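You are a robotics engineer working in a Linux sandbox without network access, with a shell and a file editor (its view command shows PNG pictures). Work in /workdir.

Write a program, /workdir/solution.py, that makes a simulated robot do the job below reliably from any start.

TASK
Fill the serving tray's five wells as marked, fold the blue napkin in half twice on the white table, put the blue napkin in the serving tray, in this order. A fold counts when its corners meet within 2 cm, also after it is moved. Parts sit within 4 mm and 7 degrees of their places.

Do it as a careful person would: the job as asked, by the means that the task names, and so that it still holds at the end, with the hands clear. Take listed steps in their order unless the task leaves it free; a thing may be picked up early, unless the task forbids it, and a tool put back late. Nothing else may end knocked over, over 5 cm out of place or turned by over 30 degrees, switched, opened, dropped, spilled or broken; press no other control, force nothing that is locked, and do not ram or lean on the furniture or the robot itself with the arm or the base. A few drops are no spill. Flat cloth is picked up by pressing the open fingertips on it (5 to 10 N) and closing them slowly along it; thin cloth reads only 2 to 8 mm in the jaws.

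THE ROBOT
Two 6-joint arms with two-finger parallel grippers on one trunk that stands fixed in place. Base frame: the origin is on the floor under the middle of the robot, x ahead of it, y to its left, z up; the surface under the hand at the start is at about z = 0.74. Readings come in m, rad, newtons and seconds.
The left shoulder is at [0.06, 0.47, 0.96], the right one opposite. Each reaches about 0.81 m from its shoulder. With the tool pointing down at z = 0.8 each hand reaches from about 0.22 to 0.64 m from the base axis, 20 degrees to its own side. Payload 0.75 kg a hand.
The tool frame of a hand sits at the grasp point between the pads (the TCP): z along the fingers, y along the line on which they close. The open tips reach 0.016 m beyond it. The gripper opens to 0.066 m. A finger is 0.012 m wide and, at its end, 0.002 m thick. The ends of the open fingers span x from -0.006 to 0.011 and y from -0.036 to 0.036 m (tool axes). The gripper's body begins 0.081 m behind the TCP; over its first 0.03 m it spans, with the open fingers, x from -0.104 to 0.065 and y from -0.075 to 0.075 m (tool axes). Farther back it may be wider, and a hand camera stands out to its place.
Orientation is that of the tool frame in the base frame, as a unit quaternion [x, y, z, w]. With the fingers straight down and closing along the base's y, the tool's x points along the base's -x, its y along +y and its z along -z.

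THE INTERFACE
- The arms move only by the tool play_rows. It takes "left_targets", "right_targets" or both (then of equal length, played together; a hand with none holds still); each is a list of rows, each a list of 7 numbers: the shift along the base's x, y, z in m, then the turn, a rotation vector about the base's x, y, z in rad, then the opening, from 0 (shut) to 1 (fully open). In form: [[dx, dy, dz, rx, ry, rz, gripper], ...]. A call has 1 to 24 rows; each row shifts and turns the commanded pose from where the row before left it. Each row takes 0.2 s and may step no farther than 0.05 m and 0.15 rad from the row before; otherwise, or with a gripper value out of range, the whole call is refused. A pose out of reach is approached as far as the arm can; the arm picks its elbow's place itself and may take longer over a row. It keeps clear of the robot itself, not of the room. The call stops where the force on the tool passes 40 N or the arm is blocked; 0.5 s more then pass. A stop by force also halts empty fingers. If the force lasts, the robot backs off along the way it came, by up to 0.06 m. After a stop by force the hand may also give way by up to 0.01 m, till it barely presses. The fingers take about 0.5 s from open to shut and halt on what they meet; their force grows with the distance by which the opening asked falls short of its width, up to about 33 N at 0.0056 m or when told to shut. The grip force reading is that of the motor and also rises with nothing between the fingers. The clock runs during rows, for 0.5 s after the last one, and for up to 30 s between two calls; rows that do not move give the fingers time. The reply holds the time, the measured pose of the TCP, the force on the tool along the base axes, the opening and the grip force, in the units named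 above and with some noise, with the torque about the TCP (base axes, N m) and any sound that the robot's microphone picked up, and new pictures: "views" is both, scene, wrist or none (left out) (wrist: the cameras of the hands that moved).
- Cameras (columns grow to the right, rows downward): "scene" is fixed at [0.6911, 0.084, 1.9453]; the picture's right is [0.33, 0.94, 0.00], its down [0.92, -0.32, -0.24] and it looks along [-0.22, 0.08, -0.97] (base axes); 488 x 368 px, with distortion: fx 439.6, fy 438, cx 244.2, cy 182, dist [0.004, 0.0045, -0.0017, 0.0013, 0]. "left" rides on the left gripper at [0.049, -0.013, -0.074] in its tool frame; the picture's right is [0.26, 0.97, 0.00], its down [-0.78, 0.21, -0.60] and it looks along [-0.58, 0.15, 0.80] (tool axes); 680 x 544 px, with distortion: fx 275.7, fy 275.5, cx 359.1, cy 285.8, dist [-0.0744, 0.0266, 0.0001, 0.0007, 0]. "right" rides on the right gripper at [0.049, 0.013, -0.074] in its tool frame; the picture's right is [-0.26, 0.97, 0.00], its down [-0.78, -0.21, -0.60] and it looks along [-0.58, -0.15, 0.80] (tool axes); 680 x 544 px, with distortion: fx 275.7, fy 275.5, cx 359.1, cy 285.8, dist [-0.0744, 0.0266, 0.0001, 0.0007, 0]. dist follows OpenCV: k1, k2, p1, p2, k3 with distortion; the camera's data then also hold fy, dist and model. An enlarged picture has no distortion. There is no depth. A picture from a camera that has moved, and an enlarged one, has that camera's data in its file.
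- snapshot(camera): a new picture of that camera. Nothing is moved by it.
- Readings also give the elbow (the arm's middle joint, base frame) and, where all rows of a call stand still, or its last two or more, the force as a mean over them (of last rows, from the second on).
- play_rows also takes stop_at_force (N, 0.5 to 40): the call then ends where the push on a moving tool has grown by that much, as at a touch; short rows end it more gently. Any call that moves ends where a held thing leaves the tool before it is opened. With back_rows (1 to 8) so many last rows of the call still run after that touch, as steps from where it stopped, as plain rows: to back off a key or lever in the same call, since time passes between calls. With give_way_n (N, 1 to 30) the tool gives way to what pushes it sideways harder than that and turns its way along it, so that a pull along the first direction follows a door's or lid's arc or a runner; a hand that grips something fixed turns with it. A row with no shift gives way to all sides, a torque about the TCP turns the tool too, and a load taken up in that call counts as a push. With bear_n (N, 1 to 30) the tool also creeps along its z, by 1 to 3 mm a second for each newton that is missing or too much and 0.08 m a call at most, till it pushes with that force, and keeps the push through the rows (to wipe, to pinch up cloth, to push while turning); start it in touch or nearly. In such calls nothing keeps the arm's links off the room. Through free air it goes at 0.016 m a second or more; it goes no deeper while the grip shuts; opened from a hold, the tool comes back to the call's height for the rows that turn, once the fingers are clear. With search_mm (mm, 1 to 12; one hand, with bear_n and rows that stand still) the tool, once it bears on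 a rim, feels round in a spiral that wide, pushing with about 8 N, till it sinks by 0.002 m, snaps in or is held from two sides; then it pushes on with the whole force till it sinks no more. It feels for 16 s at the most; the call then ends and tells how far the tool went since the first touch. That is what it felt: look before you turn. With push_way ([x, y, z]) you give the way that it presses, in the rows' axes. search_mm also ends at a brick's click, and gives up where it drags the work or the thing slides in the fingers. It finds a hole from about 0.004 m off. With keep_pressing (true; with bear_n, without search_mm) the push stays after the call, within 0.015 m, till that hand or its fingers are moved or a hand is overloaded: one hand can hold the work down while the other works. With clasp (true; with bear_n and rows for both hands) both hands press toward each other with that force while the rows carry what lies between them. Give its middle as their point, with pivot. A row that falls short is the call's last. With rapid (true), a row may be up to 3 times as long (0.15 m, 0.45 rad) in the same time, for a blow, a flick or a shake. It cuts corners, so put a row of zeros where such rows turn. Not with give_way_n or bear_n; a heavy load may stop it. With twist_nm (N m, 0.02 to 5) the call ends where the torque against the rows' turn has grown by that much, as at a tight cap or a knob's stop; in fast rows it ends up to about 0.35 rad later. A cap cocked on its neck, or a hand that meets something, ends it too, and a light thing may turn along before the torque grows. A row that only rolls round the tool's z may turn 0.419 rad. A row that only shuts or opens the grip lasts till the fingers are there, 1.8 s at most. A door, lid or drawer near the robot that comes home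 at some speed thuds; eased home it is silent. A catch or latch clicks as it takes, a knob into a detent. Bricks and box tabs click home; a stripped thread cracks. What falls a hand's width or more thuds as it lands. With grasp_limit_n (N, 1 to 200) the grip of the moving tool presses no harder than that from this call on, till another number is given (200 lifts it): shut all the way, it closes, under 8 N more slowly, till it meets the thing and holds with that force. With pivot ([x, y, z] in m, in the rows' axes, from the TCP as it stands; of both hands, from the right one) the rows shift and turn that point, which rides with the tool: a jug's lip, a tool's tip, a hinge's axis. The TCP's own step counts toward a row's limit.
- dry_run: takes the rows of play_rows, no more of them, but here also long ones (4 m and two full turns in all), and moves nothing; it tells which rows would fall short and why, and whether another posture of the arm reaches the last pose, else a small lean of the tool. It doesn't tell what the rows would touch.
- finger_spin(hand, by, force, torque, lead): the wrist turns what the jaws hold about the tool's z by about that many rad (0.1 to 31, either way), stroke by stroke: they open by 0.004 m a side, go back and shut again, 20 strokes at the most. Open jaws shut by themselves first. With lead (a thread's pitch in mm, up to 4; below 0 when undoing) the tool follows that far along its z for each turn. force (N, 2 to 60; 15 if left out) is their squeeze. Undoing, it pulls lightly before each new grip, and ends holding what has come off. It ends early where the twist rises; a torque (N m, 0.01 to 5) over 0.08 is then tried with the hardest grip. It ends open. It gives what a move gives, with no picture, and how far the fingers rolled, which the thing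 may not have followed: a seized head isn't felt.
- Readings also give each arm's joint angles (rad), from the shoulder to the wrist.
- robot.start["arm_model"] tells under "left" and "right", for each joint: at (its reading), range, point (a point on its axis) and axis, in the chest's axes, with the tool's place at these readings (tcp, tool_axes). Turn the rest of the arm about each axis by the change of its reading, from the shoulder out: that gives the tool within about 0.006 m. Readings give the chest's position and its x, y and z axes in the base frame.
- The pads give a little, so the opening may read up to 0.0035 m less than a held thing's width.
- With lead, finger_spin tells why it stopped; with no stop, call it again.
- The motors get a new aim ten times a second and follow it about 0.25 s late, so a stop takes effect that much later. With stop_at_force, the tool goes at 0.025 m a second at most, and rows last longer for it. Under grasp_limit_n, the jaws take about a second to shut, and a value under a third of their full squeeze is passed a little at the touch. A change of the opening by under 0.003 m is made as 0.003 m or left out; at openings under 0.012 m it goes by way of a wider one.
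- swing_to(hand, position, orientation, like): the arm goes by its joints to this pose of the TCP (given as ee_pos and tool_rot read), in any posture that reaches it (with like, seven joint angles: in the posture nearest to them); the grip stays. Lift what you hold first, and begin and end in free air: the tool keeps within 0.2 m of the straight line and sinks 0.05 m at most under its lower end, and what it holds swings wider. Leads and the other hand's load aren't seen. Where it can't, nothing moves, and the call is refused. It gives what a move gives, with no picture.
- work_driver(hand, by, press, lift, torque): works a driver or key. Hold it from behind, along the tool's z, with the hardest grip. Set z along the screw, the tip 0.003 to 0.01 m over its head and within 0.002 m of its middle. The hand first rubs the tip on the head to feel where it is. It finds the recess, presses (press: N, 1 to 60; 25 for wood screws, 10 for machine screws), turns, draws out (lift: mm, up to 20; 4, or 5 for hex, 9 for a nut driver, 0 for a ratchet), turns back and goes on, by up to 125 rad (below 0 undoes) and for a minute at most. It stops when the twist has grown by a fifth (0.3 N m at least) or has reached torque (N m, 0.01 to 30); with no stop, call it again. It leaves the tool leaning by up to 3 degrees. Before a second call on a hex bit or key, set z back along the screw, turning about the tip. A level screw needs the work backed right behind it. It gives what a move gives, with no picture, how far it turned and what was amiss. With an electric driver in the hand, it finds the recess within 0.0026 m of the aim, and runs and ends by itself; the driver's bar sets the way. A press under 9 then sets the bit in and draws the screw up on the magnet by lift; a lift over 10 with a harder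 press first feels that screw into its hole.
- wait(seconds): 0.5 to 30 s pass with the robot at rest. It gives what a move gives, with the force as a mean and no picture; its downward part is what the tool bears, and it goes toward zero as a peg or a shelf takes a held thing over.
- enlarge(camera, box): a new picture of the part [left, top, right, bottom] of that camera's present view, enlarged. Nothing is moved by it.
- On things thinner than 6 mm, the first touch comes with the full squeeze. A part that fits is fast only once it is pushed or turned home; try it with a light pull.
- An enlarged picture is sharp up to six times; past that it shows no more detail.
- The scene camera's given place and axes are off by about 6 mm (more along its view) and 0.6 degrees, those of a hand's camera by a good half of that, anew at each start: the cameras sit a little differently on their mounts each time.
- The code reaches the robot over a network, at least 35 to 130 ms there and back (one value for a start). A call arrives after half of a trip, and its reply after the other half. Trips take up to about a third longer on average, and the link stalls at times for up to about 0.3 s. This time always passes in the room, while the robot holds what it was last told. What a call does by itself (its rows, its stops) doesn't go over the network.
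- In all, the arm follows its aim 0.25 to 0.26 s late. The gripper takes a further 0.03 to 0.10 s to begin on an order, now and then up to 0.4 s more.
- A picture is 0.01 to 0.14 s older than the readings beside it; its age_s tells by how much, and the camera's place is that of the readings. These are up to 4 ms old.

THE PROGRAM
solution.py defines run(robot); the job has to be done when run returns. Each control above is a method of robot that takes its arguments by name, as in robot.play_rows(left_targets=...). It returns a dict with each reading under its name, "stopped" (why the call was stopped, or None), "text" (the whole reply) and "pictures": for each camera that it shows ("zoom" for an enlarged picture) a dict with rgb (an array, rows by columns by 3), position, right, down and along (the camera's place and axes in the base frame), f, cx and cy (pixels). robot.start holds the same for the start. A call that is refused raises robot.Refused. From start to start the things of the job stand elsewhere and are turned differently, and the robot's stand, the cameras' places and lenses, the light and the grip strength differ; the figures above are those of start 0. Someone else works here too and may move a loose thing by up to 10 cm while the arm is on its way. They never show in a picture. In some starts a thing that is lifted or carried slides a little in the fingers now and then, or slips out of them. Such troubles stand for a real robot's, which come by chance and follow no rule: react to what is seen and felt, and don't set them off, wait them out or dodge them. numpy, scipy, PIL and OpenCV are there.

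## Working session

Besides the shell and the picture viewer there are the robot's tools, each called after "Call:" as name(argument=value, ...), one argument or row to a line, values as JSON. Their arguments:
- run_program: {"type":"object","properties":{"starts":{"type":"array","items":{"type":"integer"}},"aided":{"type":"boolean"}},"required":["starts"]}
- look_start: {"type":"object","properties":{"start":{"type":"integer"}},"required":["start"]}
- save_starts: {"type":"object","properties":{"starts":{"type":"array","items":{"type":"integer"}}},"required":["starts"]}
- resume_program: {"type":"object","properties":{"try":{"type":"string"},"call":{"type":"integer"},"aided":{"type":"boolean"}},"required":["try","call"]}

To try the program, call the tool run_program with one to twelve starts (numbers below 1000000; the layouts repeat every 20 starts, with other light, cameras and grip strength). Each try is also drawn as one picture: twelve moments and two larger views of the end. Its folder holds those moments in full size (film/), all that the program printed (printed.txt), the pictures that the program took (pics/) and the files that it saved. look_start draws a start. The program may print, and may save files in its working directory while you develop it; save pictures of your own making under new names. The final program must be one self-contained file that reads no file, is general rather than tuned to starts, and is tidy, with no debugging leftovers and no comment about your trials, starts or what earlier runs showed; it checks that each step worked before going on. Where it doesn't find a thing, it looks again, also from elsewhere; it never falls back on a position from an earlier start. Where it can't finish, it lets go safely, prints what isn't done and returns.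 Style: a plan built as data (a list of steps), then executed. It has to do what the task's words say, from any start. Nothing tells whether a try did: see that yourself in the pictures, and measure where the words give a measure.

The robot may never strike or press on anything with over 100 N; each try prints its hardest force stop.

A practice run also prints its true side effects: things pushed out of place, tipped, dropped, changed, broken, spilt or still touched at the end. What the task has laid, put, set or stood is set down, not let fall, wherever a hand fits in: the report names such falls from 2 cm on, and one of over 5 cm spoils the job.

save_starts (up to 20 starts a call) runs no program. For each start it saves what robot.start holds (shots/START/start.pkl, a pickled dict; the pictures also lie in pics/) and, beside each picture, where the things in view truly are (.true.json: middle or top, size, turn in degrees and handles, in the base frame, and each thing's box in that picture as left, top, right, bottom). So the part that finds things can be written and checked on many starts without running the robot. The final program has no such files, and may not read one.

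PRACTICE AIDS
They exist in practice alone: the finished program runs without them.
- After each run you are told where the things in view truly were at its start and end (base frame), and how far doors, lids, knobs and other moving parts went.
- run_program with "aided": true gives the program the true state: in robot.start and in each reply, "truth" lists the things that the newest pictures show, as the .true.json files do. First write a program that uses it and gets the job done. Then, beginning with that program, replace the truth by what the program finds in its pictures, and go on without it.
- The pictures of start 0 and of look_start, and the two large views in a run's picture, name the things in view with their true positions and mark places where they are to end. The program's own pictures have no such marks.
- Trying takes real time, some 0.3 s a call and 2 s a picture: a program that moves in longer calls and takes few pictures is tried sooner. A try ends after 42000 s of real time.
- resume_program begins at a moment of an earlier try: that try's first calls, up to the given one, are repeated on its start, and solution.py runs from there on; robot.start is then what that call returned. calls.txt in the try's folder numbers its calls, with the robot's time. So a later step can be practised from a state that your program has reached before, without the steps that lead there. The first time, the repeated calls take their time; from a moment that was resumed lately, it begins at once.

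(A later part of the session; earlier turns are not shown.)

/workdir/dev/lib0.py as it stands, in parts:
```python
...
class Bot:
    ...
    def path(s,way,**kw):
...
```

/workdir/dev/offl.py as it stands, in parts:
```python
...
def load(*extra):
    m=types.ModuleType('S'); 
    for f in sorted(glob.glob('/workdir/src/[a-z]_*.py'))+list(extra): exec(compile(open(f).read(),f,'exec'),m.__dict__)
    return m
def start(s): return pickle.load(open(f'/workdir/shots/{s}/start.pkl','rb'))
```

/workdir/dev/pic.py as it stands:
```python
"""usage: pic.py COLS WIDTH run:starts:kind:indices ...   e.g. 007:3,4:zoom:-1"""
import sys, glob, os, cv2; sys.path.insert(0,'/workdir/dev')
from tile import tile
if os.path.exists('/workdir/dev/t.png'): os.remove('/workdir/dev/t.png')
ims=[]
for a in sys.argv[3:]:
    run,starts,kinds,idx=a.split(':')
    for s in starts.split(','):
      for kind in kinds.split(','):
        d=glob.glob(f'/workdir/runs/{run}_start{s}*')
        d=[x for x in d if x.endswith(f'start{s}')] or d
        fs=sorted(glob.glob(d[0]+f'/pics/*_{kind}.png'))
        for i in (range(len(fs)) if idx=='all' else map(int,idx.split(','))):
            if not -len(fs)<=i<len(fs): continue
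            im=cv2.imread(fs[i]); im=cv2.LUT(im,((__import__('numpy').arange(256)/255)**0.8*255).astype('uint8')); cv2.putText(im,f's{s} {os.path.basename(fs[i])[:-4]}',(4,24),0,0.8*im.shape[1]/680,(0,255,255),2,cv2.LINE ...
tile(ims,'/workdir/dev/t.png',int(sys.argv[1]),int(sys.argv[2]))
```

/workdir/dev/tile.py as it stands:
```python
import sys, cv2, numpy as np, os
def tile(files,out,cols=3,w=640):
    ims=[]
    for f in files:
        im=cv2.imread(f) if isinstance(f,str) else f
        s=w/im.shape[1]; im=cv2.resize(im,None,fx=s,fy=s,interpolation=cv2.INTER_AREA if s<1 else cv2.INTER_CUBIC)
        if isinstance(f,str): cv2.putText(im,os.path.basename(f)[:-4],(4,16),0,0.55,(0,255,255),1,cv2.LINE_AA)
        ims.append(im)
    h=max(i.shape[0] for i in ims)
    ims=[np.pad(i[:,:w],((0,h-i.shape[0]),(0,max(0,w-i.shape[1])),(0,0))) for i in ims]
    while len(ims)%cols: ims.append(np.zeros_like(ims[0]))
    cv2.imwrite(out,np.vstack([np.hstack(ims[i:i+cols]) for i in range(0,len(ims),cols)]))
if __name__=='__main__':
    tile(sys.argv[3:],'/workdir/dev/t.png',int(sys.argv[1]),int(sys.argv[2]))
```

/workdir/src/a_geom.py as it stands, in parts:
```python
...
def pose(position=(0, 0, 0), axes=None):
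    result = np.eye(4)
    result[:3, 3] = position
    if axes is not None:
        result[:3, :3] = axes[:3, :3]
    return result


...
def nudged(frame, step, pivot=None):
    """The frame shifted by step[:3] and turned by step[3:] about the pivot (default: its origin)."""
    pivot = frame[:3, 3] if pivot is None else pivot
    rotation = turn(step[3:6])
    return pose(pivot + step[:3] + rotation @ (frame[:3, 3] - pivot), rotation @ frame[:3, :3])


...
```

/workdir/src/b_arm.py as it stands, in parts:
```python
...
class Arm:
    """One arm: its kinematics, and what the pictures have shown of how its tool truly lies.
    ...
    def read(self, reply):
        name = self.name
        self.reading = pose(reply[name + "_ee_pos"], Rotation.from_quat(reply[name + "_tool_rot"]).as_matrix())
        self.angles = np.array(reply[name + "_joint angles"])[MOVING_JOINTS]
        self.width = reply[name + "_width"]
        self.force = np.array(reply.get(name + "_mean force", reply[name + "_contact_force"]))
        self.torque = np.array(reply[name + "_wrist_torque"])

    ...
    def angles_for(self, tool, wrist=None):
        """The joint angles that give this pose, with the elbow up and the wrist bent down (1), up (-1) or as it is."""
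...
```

```bash
cd /workdir && ls runs/021_start0/pics | grep right.png | tr '\n' ' '; python3 dev/pic.py 4 480 021:0,4,18:right:-7,-6,-5,-4,-3,-2,-1,-8
```

```text
000_right.png 003_right.png 009_right.png 010_right.png 012_right.png 013_right.png 015_right.png 017_right.png 024_right.png 025_right.png 026_right.png 027_right.png 029_right.png 030_right.png 031_right.png 033_right.png 034_right.png 035_right.png 037_right.png 
```

View /workdir/dev/t.png

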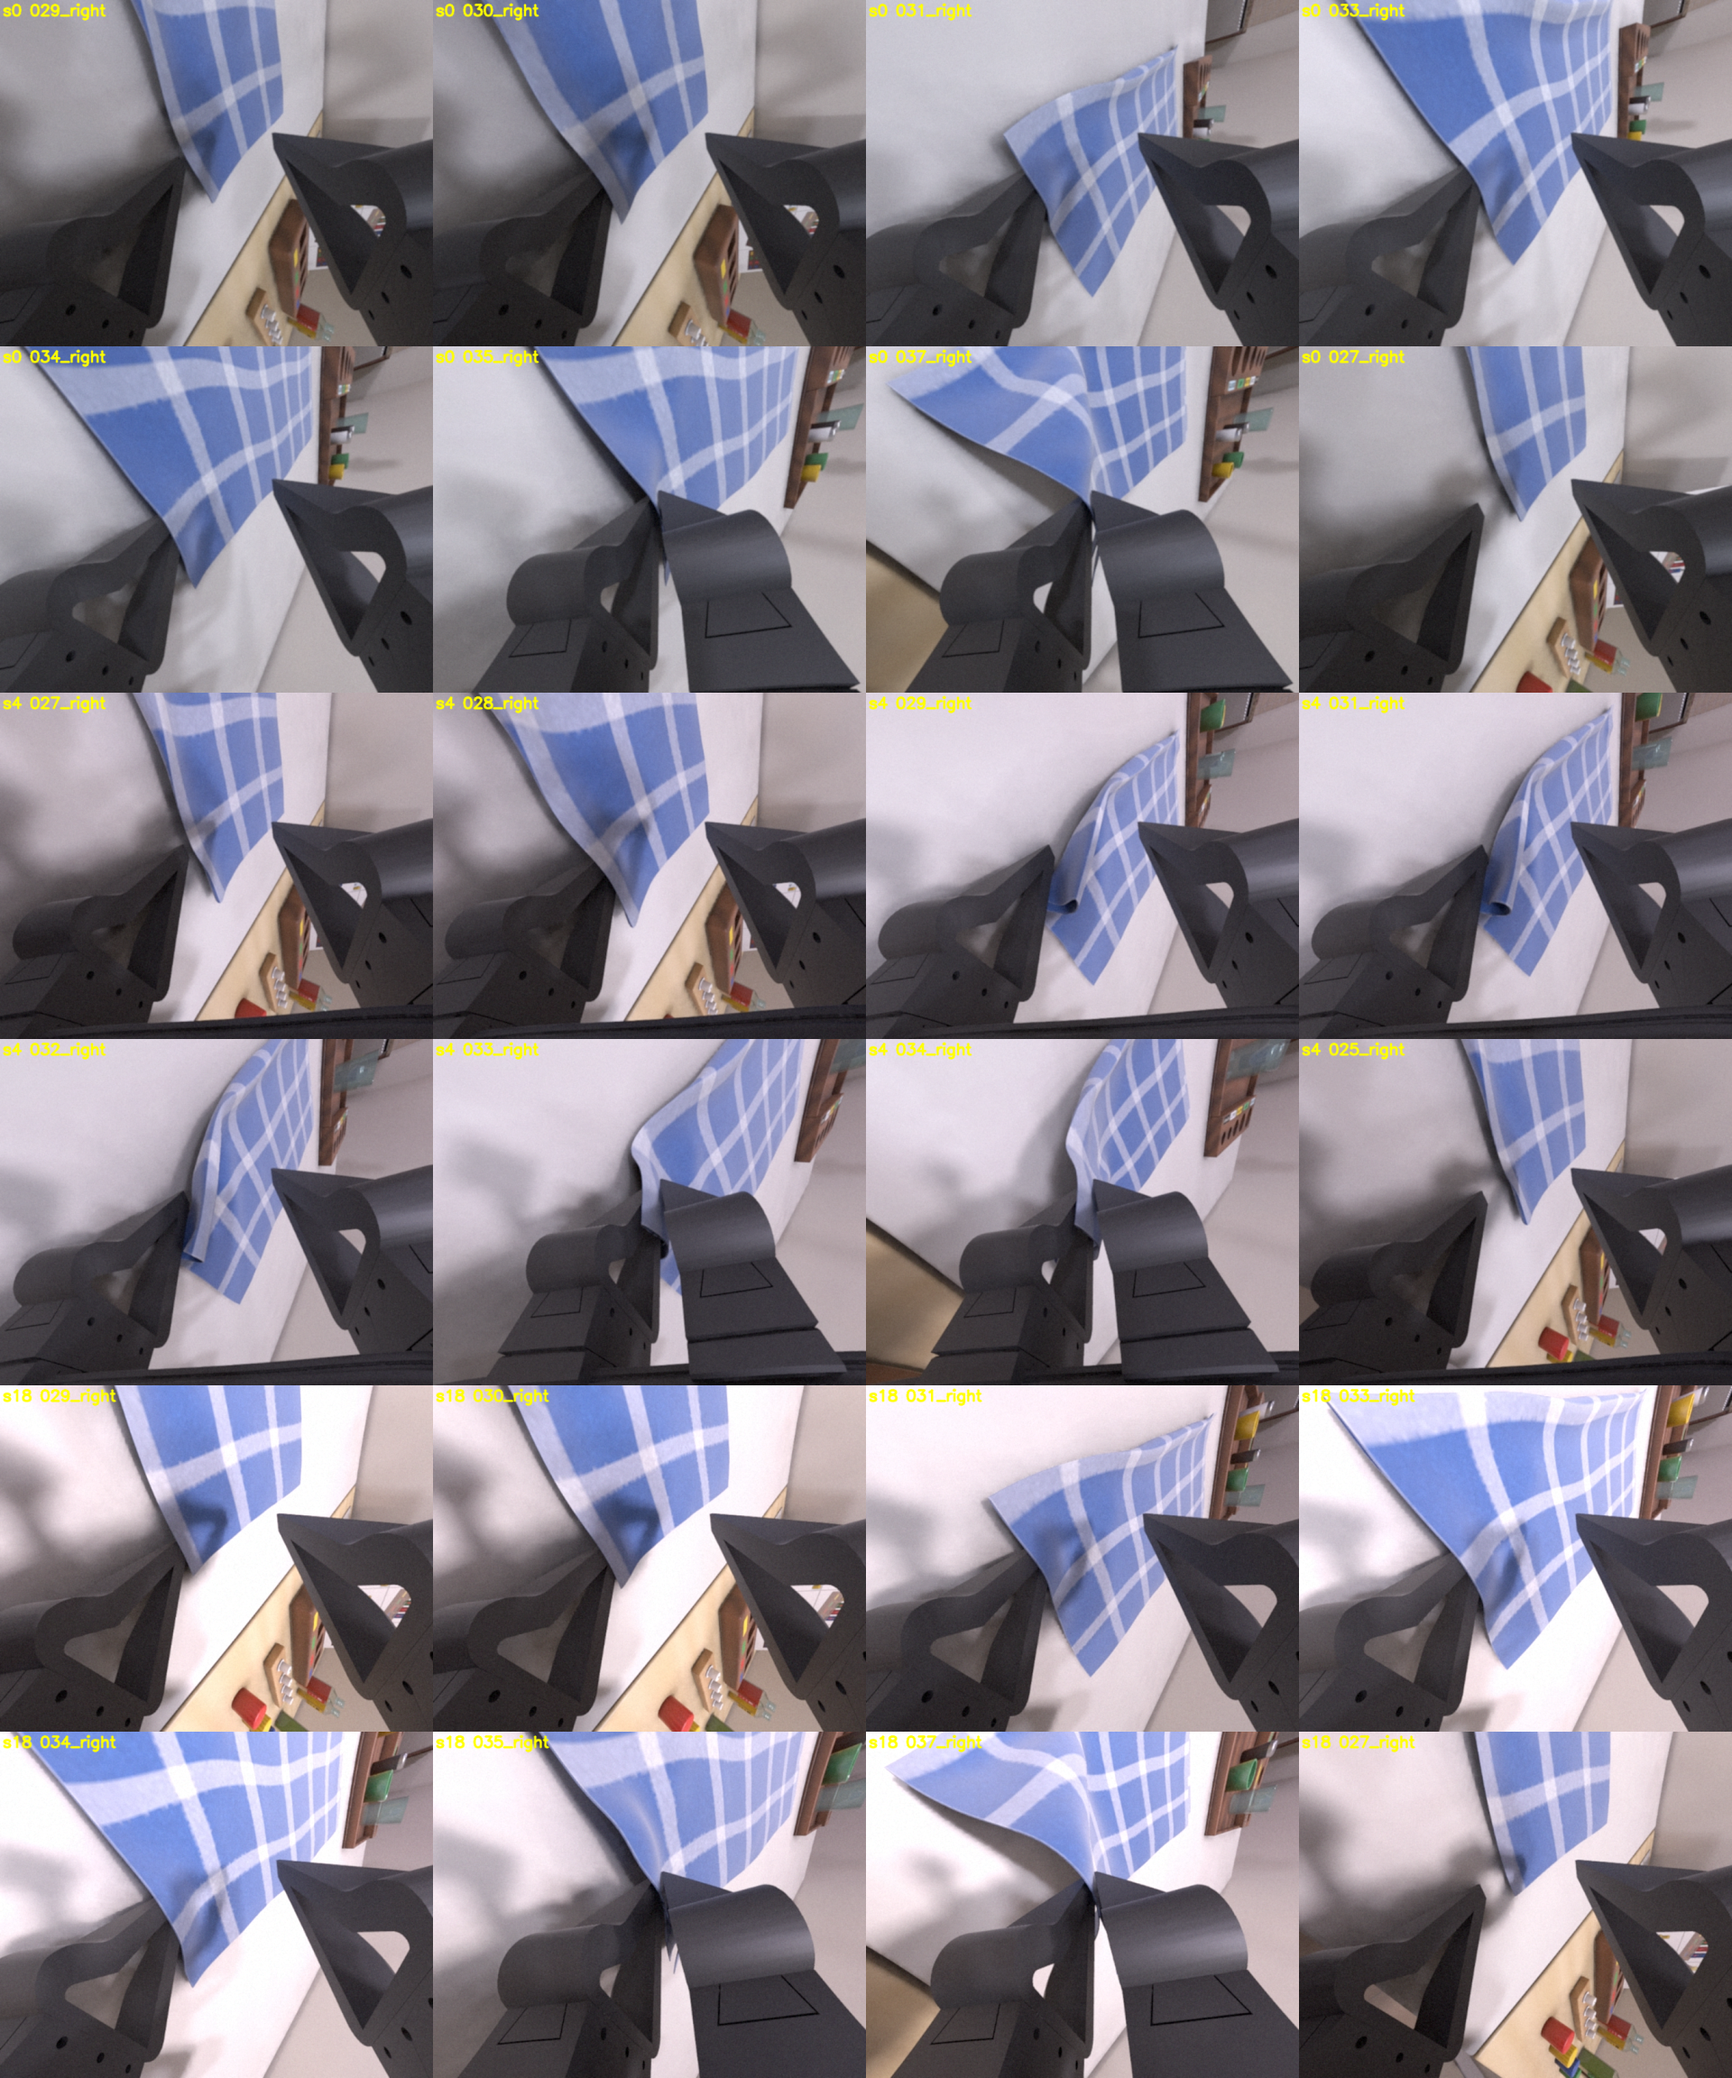

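```bash
cd /workdir && python3 - <<'E'
import glob,cv2,sys,numpy as np
sys.path.insert(0,'dev')
from tile import tile
ims=[]
for s in (1,2,11,15,5,8,10):
    fs=sorted(glob.glob(f'runs/021_start{s}/pics/*_right.png'))
    for i in (-8,-7,-6,-5,-4):
        im=cv2.imread(fs[i])[100:460,120:480]; im=cv2.LUT(im,((np.arange(256)/255)**0.7*255).astype('uint8')); cv2.putText(im,f's{s} {i}',(4,24),0,0.7,(0,0,255),2); ims.append(im)
tile(ims,'dev/t.png',5,300)
E
```

```text
(no output)
```

View /workdir/dev/t.png

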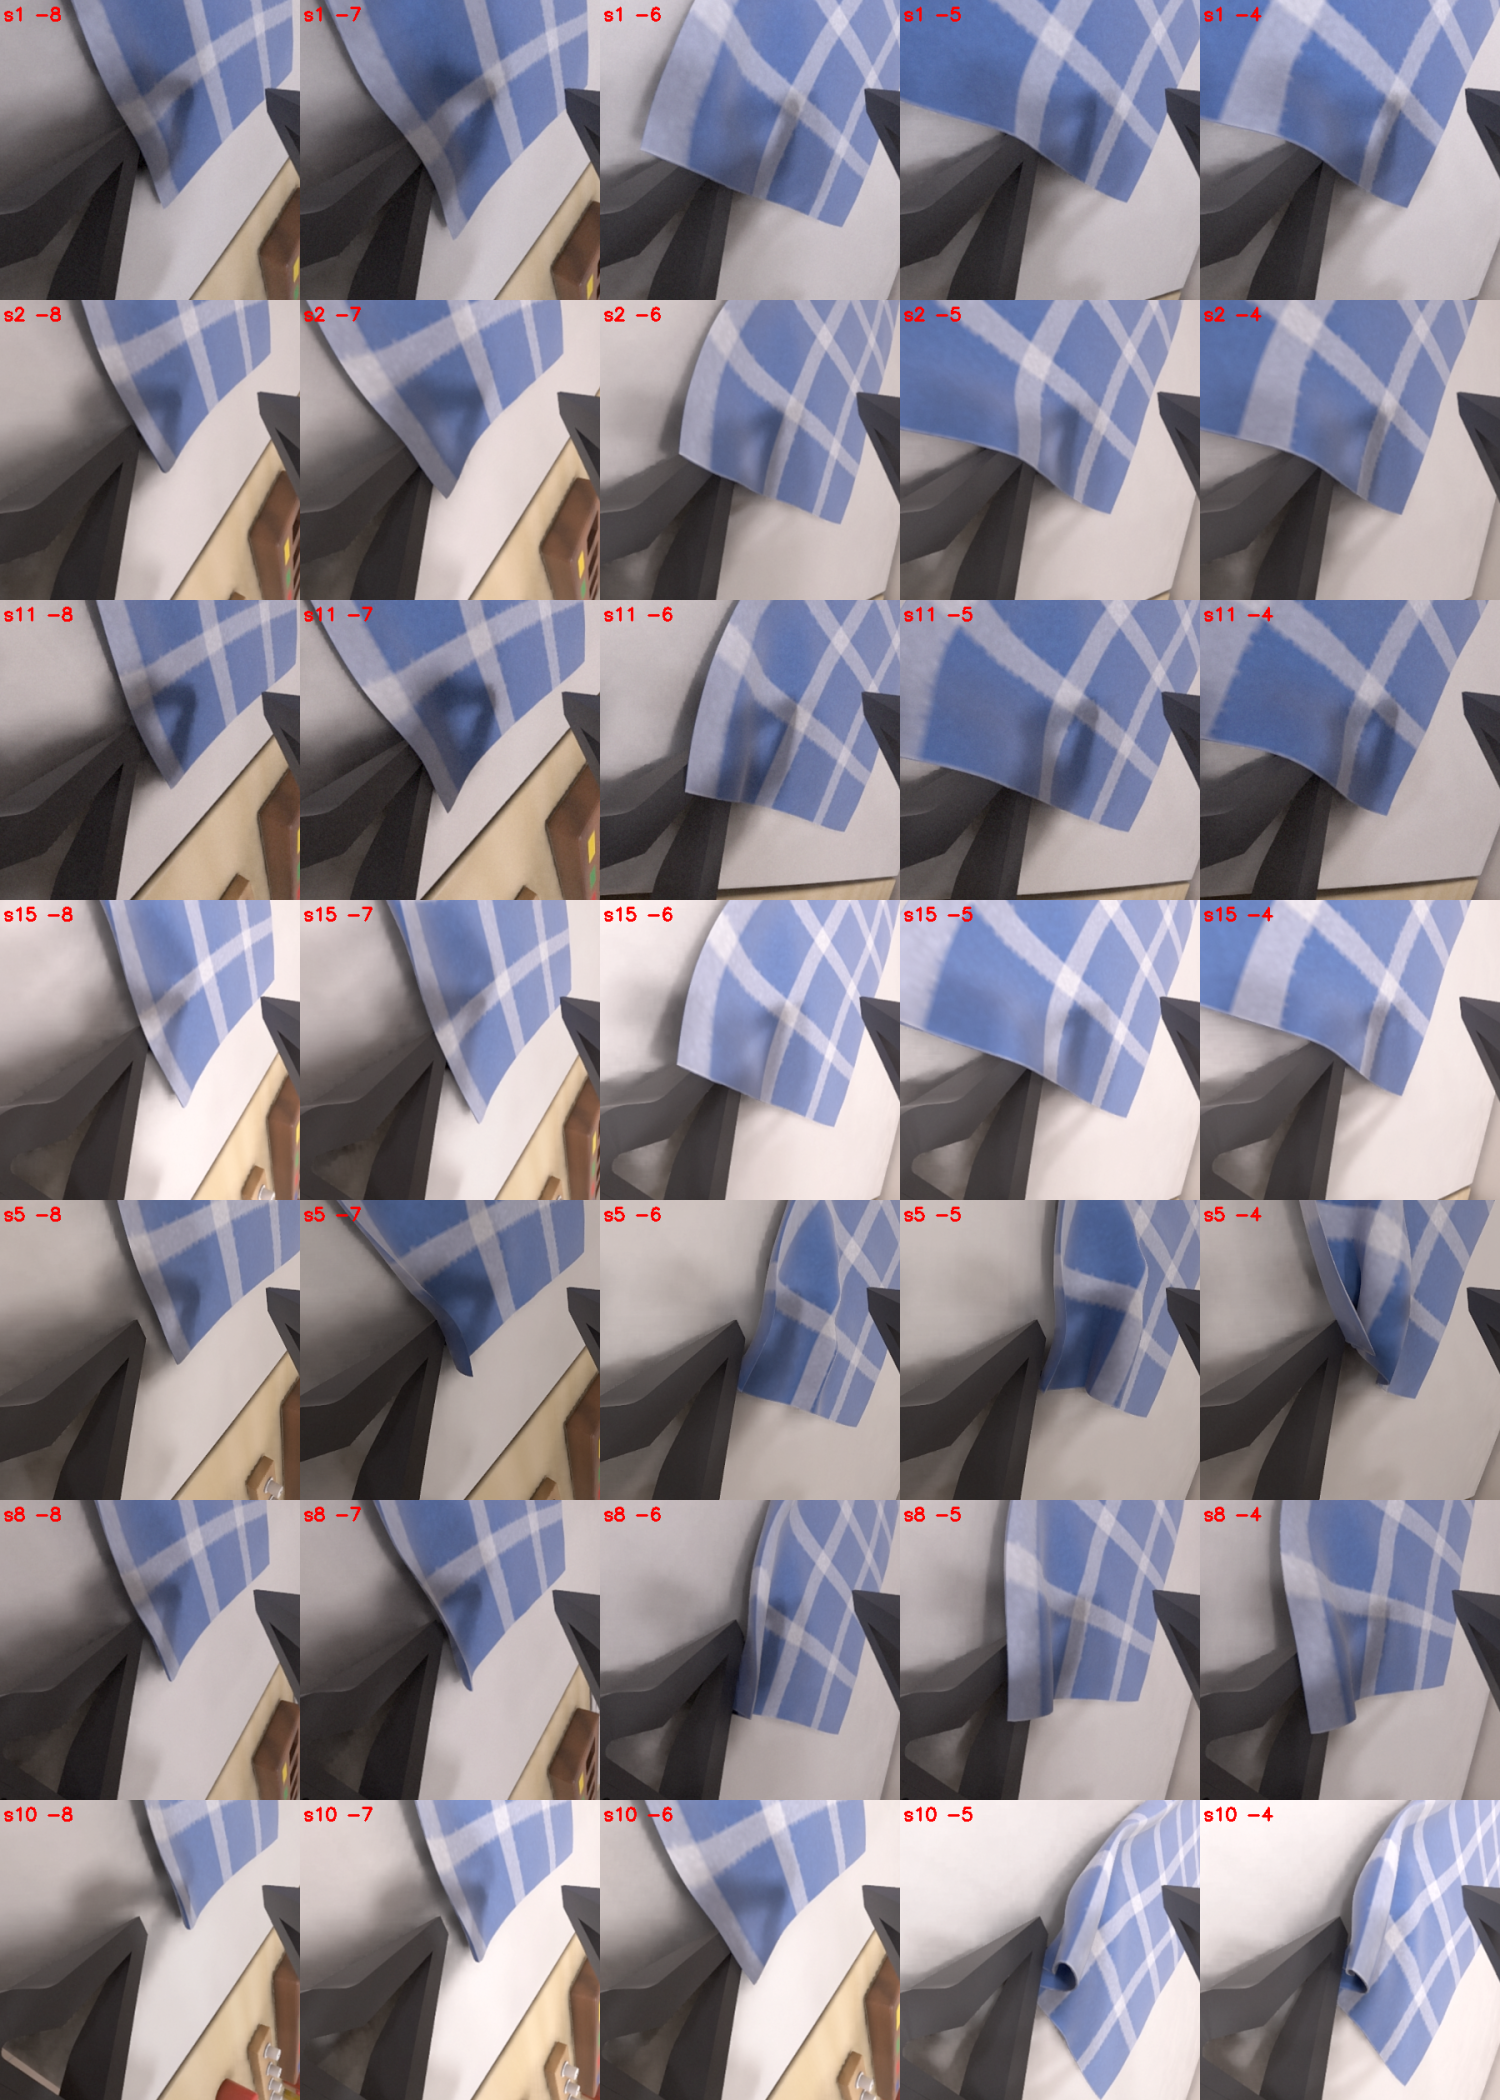

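```bash
cd /workdir && cat > dev/lag2.py <<'E'
import sys,pickle,glob; sys.path.insert(0,'dev')
import numpy as np, offl
S=offl.load()
def calls(d):
    f=open(d+'/calls.pkl','rb'); out=[]
    while True:
        try: out.append(pickle.load(f))
        except EOFError: return out
if __name__=='__main__':
  for s in map(int,sys.argv[2].split(',')):
    st=offl.start(s); arms={h:S.Arm(h,st) for h in S.HANDS}; cmd={h:a.reading for h,a in arms.items()}
    print('==',s)
    for i,(name,k,r) in enumerate(calls(f'runs/{sys.argv[1]}_start{s}')):
        for h,a in arms.items():
            rows=k.get(h+'_targets')
            if name=='swing_to' and k['hand']==h: a.read(r); cmd[h]=S.pose(k['position'],S.Rotation.from_quat(k['orientation']).as_matrix()); print(i+1,h[0],'swing',np.degrees(a.angles_for(a.reading)-a.angles_for(cmd[h])).round(2))
            if not rows: continue
            q0=a.angles_for(cmd[h]); qs=[q0]; before=a.angles_for(a.reading)
            for row in rows: cmd[h]=S.nudged(cmd[h],np.array(row[:6])); qs.append(a.angles_for(cmd[h]))
            a.read(r); q=a.angles_for(a.reading); np.set_printoptions(precision=2,suppress=True,linewidth=220,floatmode='fixed',sign=' ')
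            print(i+1,h[0],'B' if 'bear_n' in k else ' ','lag',np.degrees(q-qs[-1]),'last',np.degrees(qs[-1]-qs[max(0,len(qs)-4)]),'moved',np.degrees(q-before).round(1), 'read-ik',np.degrees(a.angles-q)[1:3])
            if 'bear_n' in k or r['stopped']: cmd[h]=a.reading
E
python3 dev/lag2.py 021 0 | grep -v ' l ' | cut -c1-210; python3 -c "
import sys; sys.path.insert(0,'dev'); import lag2
c=lag2.calls('runs/021_start0'); print(c[19][2]['text']); print(c[20][2]['text'])"
```

```text
== 0
1 r   lag [-0.27  0.28 -2.83  1.30  3.92 -0.25] last [-34.90 -10.18   6.14  -1.62   5.34 -46.86] moved [ -67.90  -79.50   90.80    1.30  -11.30 -113.20] read-ik [-0.05  0.06]
3 r   lag [-0.57 -0.62 -0.29  1.46  2.98 -0.86] last [ 0.00  0.00  0.00  0.00  0.00  0.00] moved [ 45.50  62.60 -39.20   0.20 -22.80   1.00] read-ik [-0.14  0.05]
4 r   lag [-0.81 -0.99  0.20  1.89  2.80 -1.95] last [ 0.91  2.16 -1.43 -1.91 -2.27  1.92] moved [ 0.70  9.20 -1.40  0.40 -8.00 -3.00] read-ik [-0.01  0.08]
5 r   lag [-0.73 -0.88 -0.10  1.96  3.10 -1.96] last [ 0.90  2.23 -1.52 -2.11 -2.18  2.11] moved [ 0.90  1.20 -0.60 -2.00 -2.40  2.20] read-ik [-0.10  0.14]
7 r B lag [-0.68  0.52 -0.41  1.97  1.19 -1.91] last [ 0.00  0.00  0.00  0.00  0.00  0.00] moved [ 0.00  1.40 -0.30  0.00 -1.90  0.00] read-ik [-0.02 -0.01]
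8 r B lag [ 0.16  0.14 -0.30 -0.23 -0.21  0.31] last [-0.10 -0.08  0.17  0.00 -0.09 -0.10] moved [ 0.10  0.10 -0.10 -0.20 -0.30  0.20] read-ik [ 0.05  0.00]
9 r   lag [ 0.33  1.97  0.26  0.08  0.22  0.12] last [-0.02 -2.97 -0.44  0.04  3.42 -0.06] moved [ 0.30 -2.60 -0.20  0.10  5.30  0.00] read-ik [-0.01  0.01]
10 r   lag [ 0.26  1.37 -1.04  0.44  1.13  0.09] last [-1.18  3.16 -5.52 -0.26  0.61 -1.22] moved [-10.30   5.90 -43.40  -2.40  25.80 -10.10] read-ik [-0.21  0.47]
11 r   lag [-0.09  1.50 -0.34  0.43  0.21 -0.74] last [ 3.21 -1.14  5.29 -4.32 -3.00  7.68] moved [ 17.60 -19.10  75.40 -22.70 -56.40  39.10] read-ik [-0.09  0.10]
12 r   lag [ 0.04  1.30 -0.16 -0.05 -0.31 -0.01] last [ 0.56 -0.29  0.28  1.26  0.97 -0.30] moved [ 0.70 -0.50  0.50  0.80  0.50  0.40] read-ik [-0.06  0.04]
13 r   lag [-0.02  1.28 -0.16  0.46  0.01 -0.23] last [ 0.00  0.00  0.00  0.00  0.00  0.00] moved [-0.10 -0.00  0.00  0.50  0.30 -0.20] read-ik [-0.04  0.03]
14 r   lag [ 0.48  1.64  0.29 -0.20  0.10  0.28] last [-0.76 -3.56 -3.39  0.03  6.95 -0.78] moved [ -3.50  -8.60  -9.40  23.80  28.10 -24.50] read-ik [-0.10  0.18]
15 r   lag [ 0.58  0.36  0.13 -0.09 -0.07 -0.26] last [-18.54  -6.74   1.23   0.11   5.27   3.87] moved [-46.20 -48.20  19.60  -0.50  27.30  43.20] read-ik [-0.00  0.04]
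17 r   lag [-0.16  0.35  0.45 -0.43  0.55 -0.68] last [  9.96  20.76 -18.82   0.33  -1.73  29.50] moved [ 38.50  44.20 -29.10  -0.30 -13.10  84.80] read-ik [ 0.01 -0.01]
18 r swing [-0.45  0.32  0.16 -0.57  0.56  0.71]
19 r   lag [-0.25  0.52 -0.11  0.34  0.23 -0.07] last [ 2.12  6.67  1.30 -5.65 -2.35 10.58] moved [ 2.30  6.90  1.00 -4.70 -2.70  9.80] read-ik [-0.08  0.13]
20 r   lag [-0.31  0.34  0.18 -0.42  0.16  0.48] last [ 4.37  5.15  0.98  0.03 -2.55  6.85] moved [ 6.40  7.30  2.10 -1.10 -4.00 11.00] read-ik [-0.05 -0.04]
21 r   lag [-0.14  0.27  0.71 -0.00  0.16 -0.19] last [-0.14  3.51 -0.75 -2.42 -0.27  3.79] moved [ 0.00  3.40 -0.20 -2.00 -0.30  3.10] read-ik [-0.00  0.12]
22 r B lag [-0.17  1.98  0.35 -1.08  0.12  1.57] last [ 0.00  0.00  0.00  0.00  0.00  0.00] moved [-0.00  1.70 -0.40 -1.10 -0.00  1.80] read-ik [-0.05  0.09]
23 r B lag [ 1.01  0.34 -0.02  0.28 -0.26  0.57] last [-1.54  0.43 -1.27 -1.17  0.41 -0.44] moved [-3.10  1.30 -2.80 -3.10  0.70 -0.20] read-ik [-0.02  0.08]
24 r B lag [-0.50 -0.05 -0.09  0.12  0.18 -0.02] last [-1.39  0.21 -0.85 -0.77  0.52 -0.72] moved [-5.00  0.40 -2.10 -2.70  1.70 -1.80] read-ik [-0.03  0.09]
25 r B lag [ 0.90  0.52 -0.73 -0.39 -0.73  1.16] last [ -3.34   2.68  -8.94 -23.08  -4.58   9.16] moved [ -44.40    3.30   -9.80 -161.60   -4.50   44.80] read-ik [-0.07  0.03]
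26 r B lag [-0.45 -0.08  0.22 -0.12 -0.20  0.37] last [-0.42  1.27 -3.44 -1.88 -0.41  2.62] moved [-2.50  3.20 -9.90 -5.80 -0.40  7.80] read-ik [-0.03  0.11]
27 r B lag [ 0.17 -0.12  0.08 -0.03  0.28  0.25] last [-0.33  1.54 -3.81 -1.72 -0.64  2.62] moved [ -0.50   4.50 -11.90  -5.60  -1.30   8.40] read-ik [-0.06  0.04]
28 r   lag [ 0.10  0.50 -0.38  0.37 -0.77 -0.14] last [-0.59  0.69 -0.16  0.07 -0.14 -0.83] moved [ 1.10 -1.20 -0.30 -9.20  5.90  7.50] read-ik [-0.08  0.10]
29 r   lag [ 0.01  1.52 -0.52  0.37 -0.21 -0.77] last [-1.29 -4.66  0.53 -3.28 -2.87  3.92] moved [ -1.30 -10.60   1.50  -9.80  -3.60  11.50] read-ik [-0.01 -0.04]
t: 45.3
left_ee_pos: [0.2529, 0.5641, 1.0088]
left_tool_rot: [-0.028, 0.999, 0.003, 0.022]
left_contact_force: [-3.1, -1.4, -1.6]
left_wrist_torque: [0.01, 0.02, 0.01]
left_width: 0.0198
left_grasp_force: 0.1
left_joint angles: [-0.466, -0.497, 0.0, 2.213, 0.014, 1.382, -0.412]
left_elbow: [-0.021, 0.429, 1.2522]
right_ee_pos: [0.3342, -0.2134, 0.8033]
right_tool_rot: [0.602, 0.635, 0.328, 0.356]
right_contact_force: [1.7, 1.2, 3.4]
right_wrist_torque: [-0.08, 0.14, 0.07]
right_width: 0.0547
right_grasp_force: 0.1
right_joint angles: [1.185, 0.489, 0.0, 2.361, 1.393, -0.929, 1.162]
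right_elbow: [0.1331, -0.2912, 1.1969]
right joints allow a turn about the tool's z of: [0.873, -4.014]
chest position: [-0.0001, -0.0001, 0.9601]
chest axes: [[1.0, 0.0, 0.0], [0.0, 1.0, 0.0], [0.0, 0.0, 1.0]]
t: 46.3
left_ee_pos: [0.253, 0.5642, 1.0089]
left_tool_rot: [-0.028, 0.999, 0.003, 0.022]
left_contact_force: [-2.3, -1.7, -2.0]
left_wrist_torque: [0.0, 0.0, 0.02]
left_width: 0.0198
left_grasp_force: 0.1
left_joint angles: [-0.466, -0.497, 0.0, 2.213, 0.014, 1.382, -0.412]
left_elbow: [-0.021, 0.429, 1.2522]
right_ee_pos: [0.3324, -0.2161, 0.7856]
right_tool_rot: [0.6, 0.639, 0.323, 0.356]
right_contact_force: [-1.4, -3.2, 4.1]
right_wrist_torque: [-0.09, -0.07, -0.03]
right_width: 0.0547
right_grasp_force: 0.0
right_joint angles: [1.185, 0.55, 0.0, 2.36, 1.354, -0.934, 1.22]
right_elbow: [0.1381, -0.278, 1.185]
right joints allow a turn about the tool's z of: [0.873, -4.014]
chest position: [-0.0001, -0.0001, 0.9601]
chest axes: [[1.0, 0.0, 0.0], [0.0, 1.0, 0.0], [0.0, 0.0, 1.0]]
```

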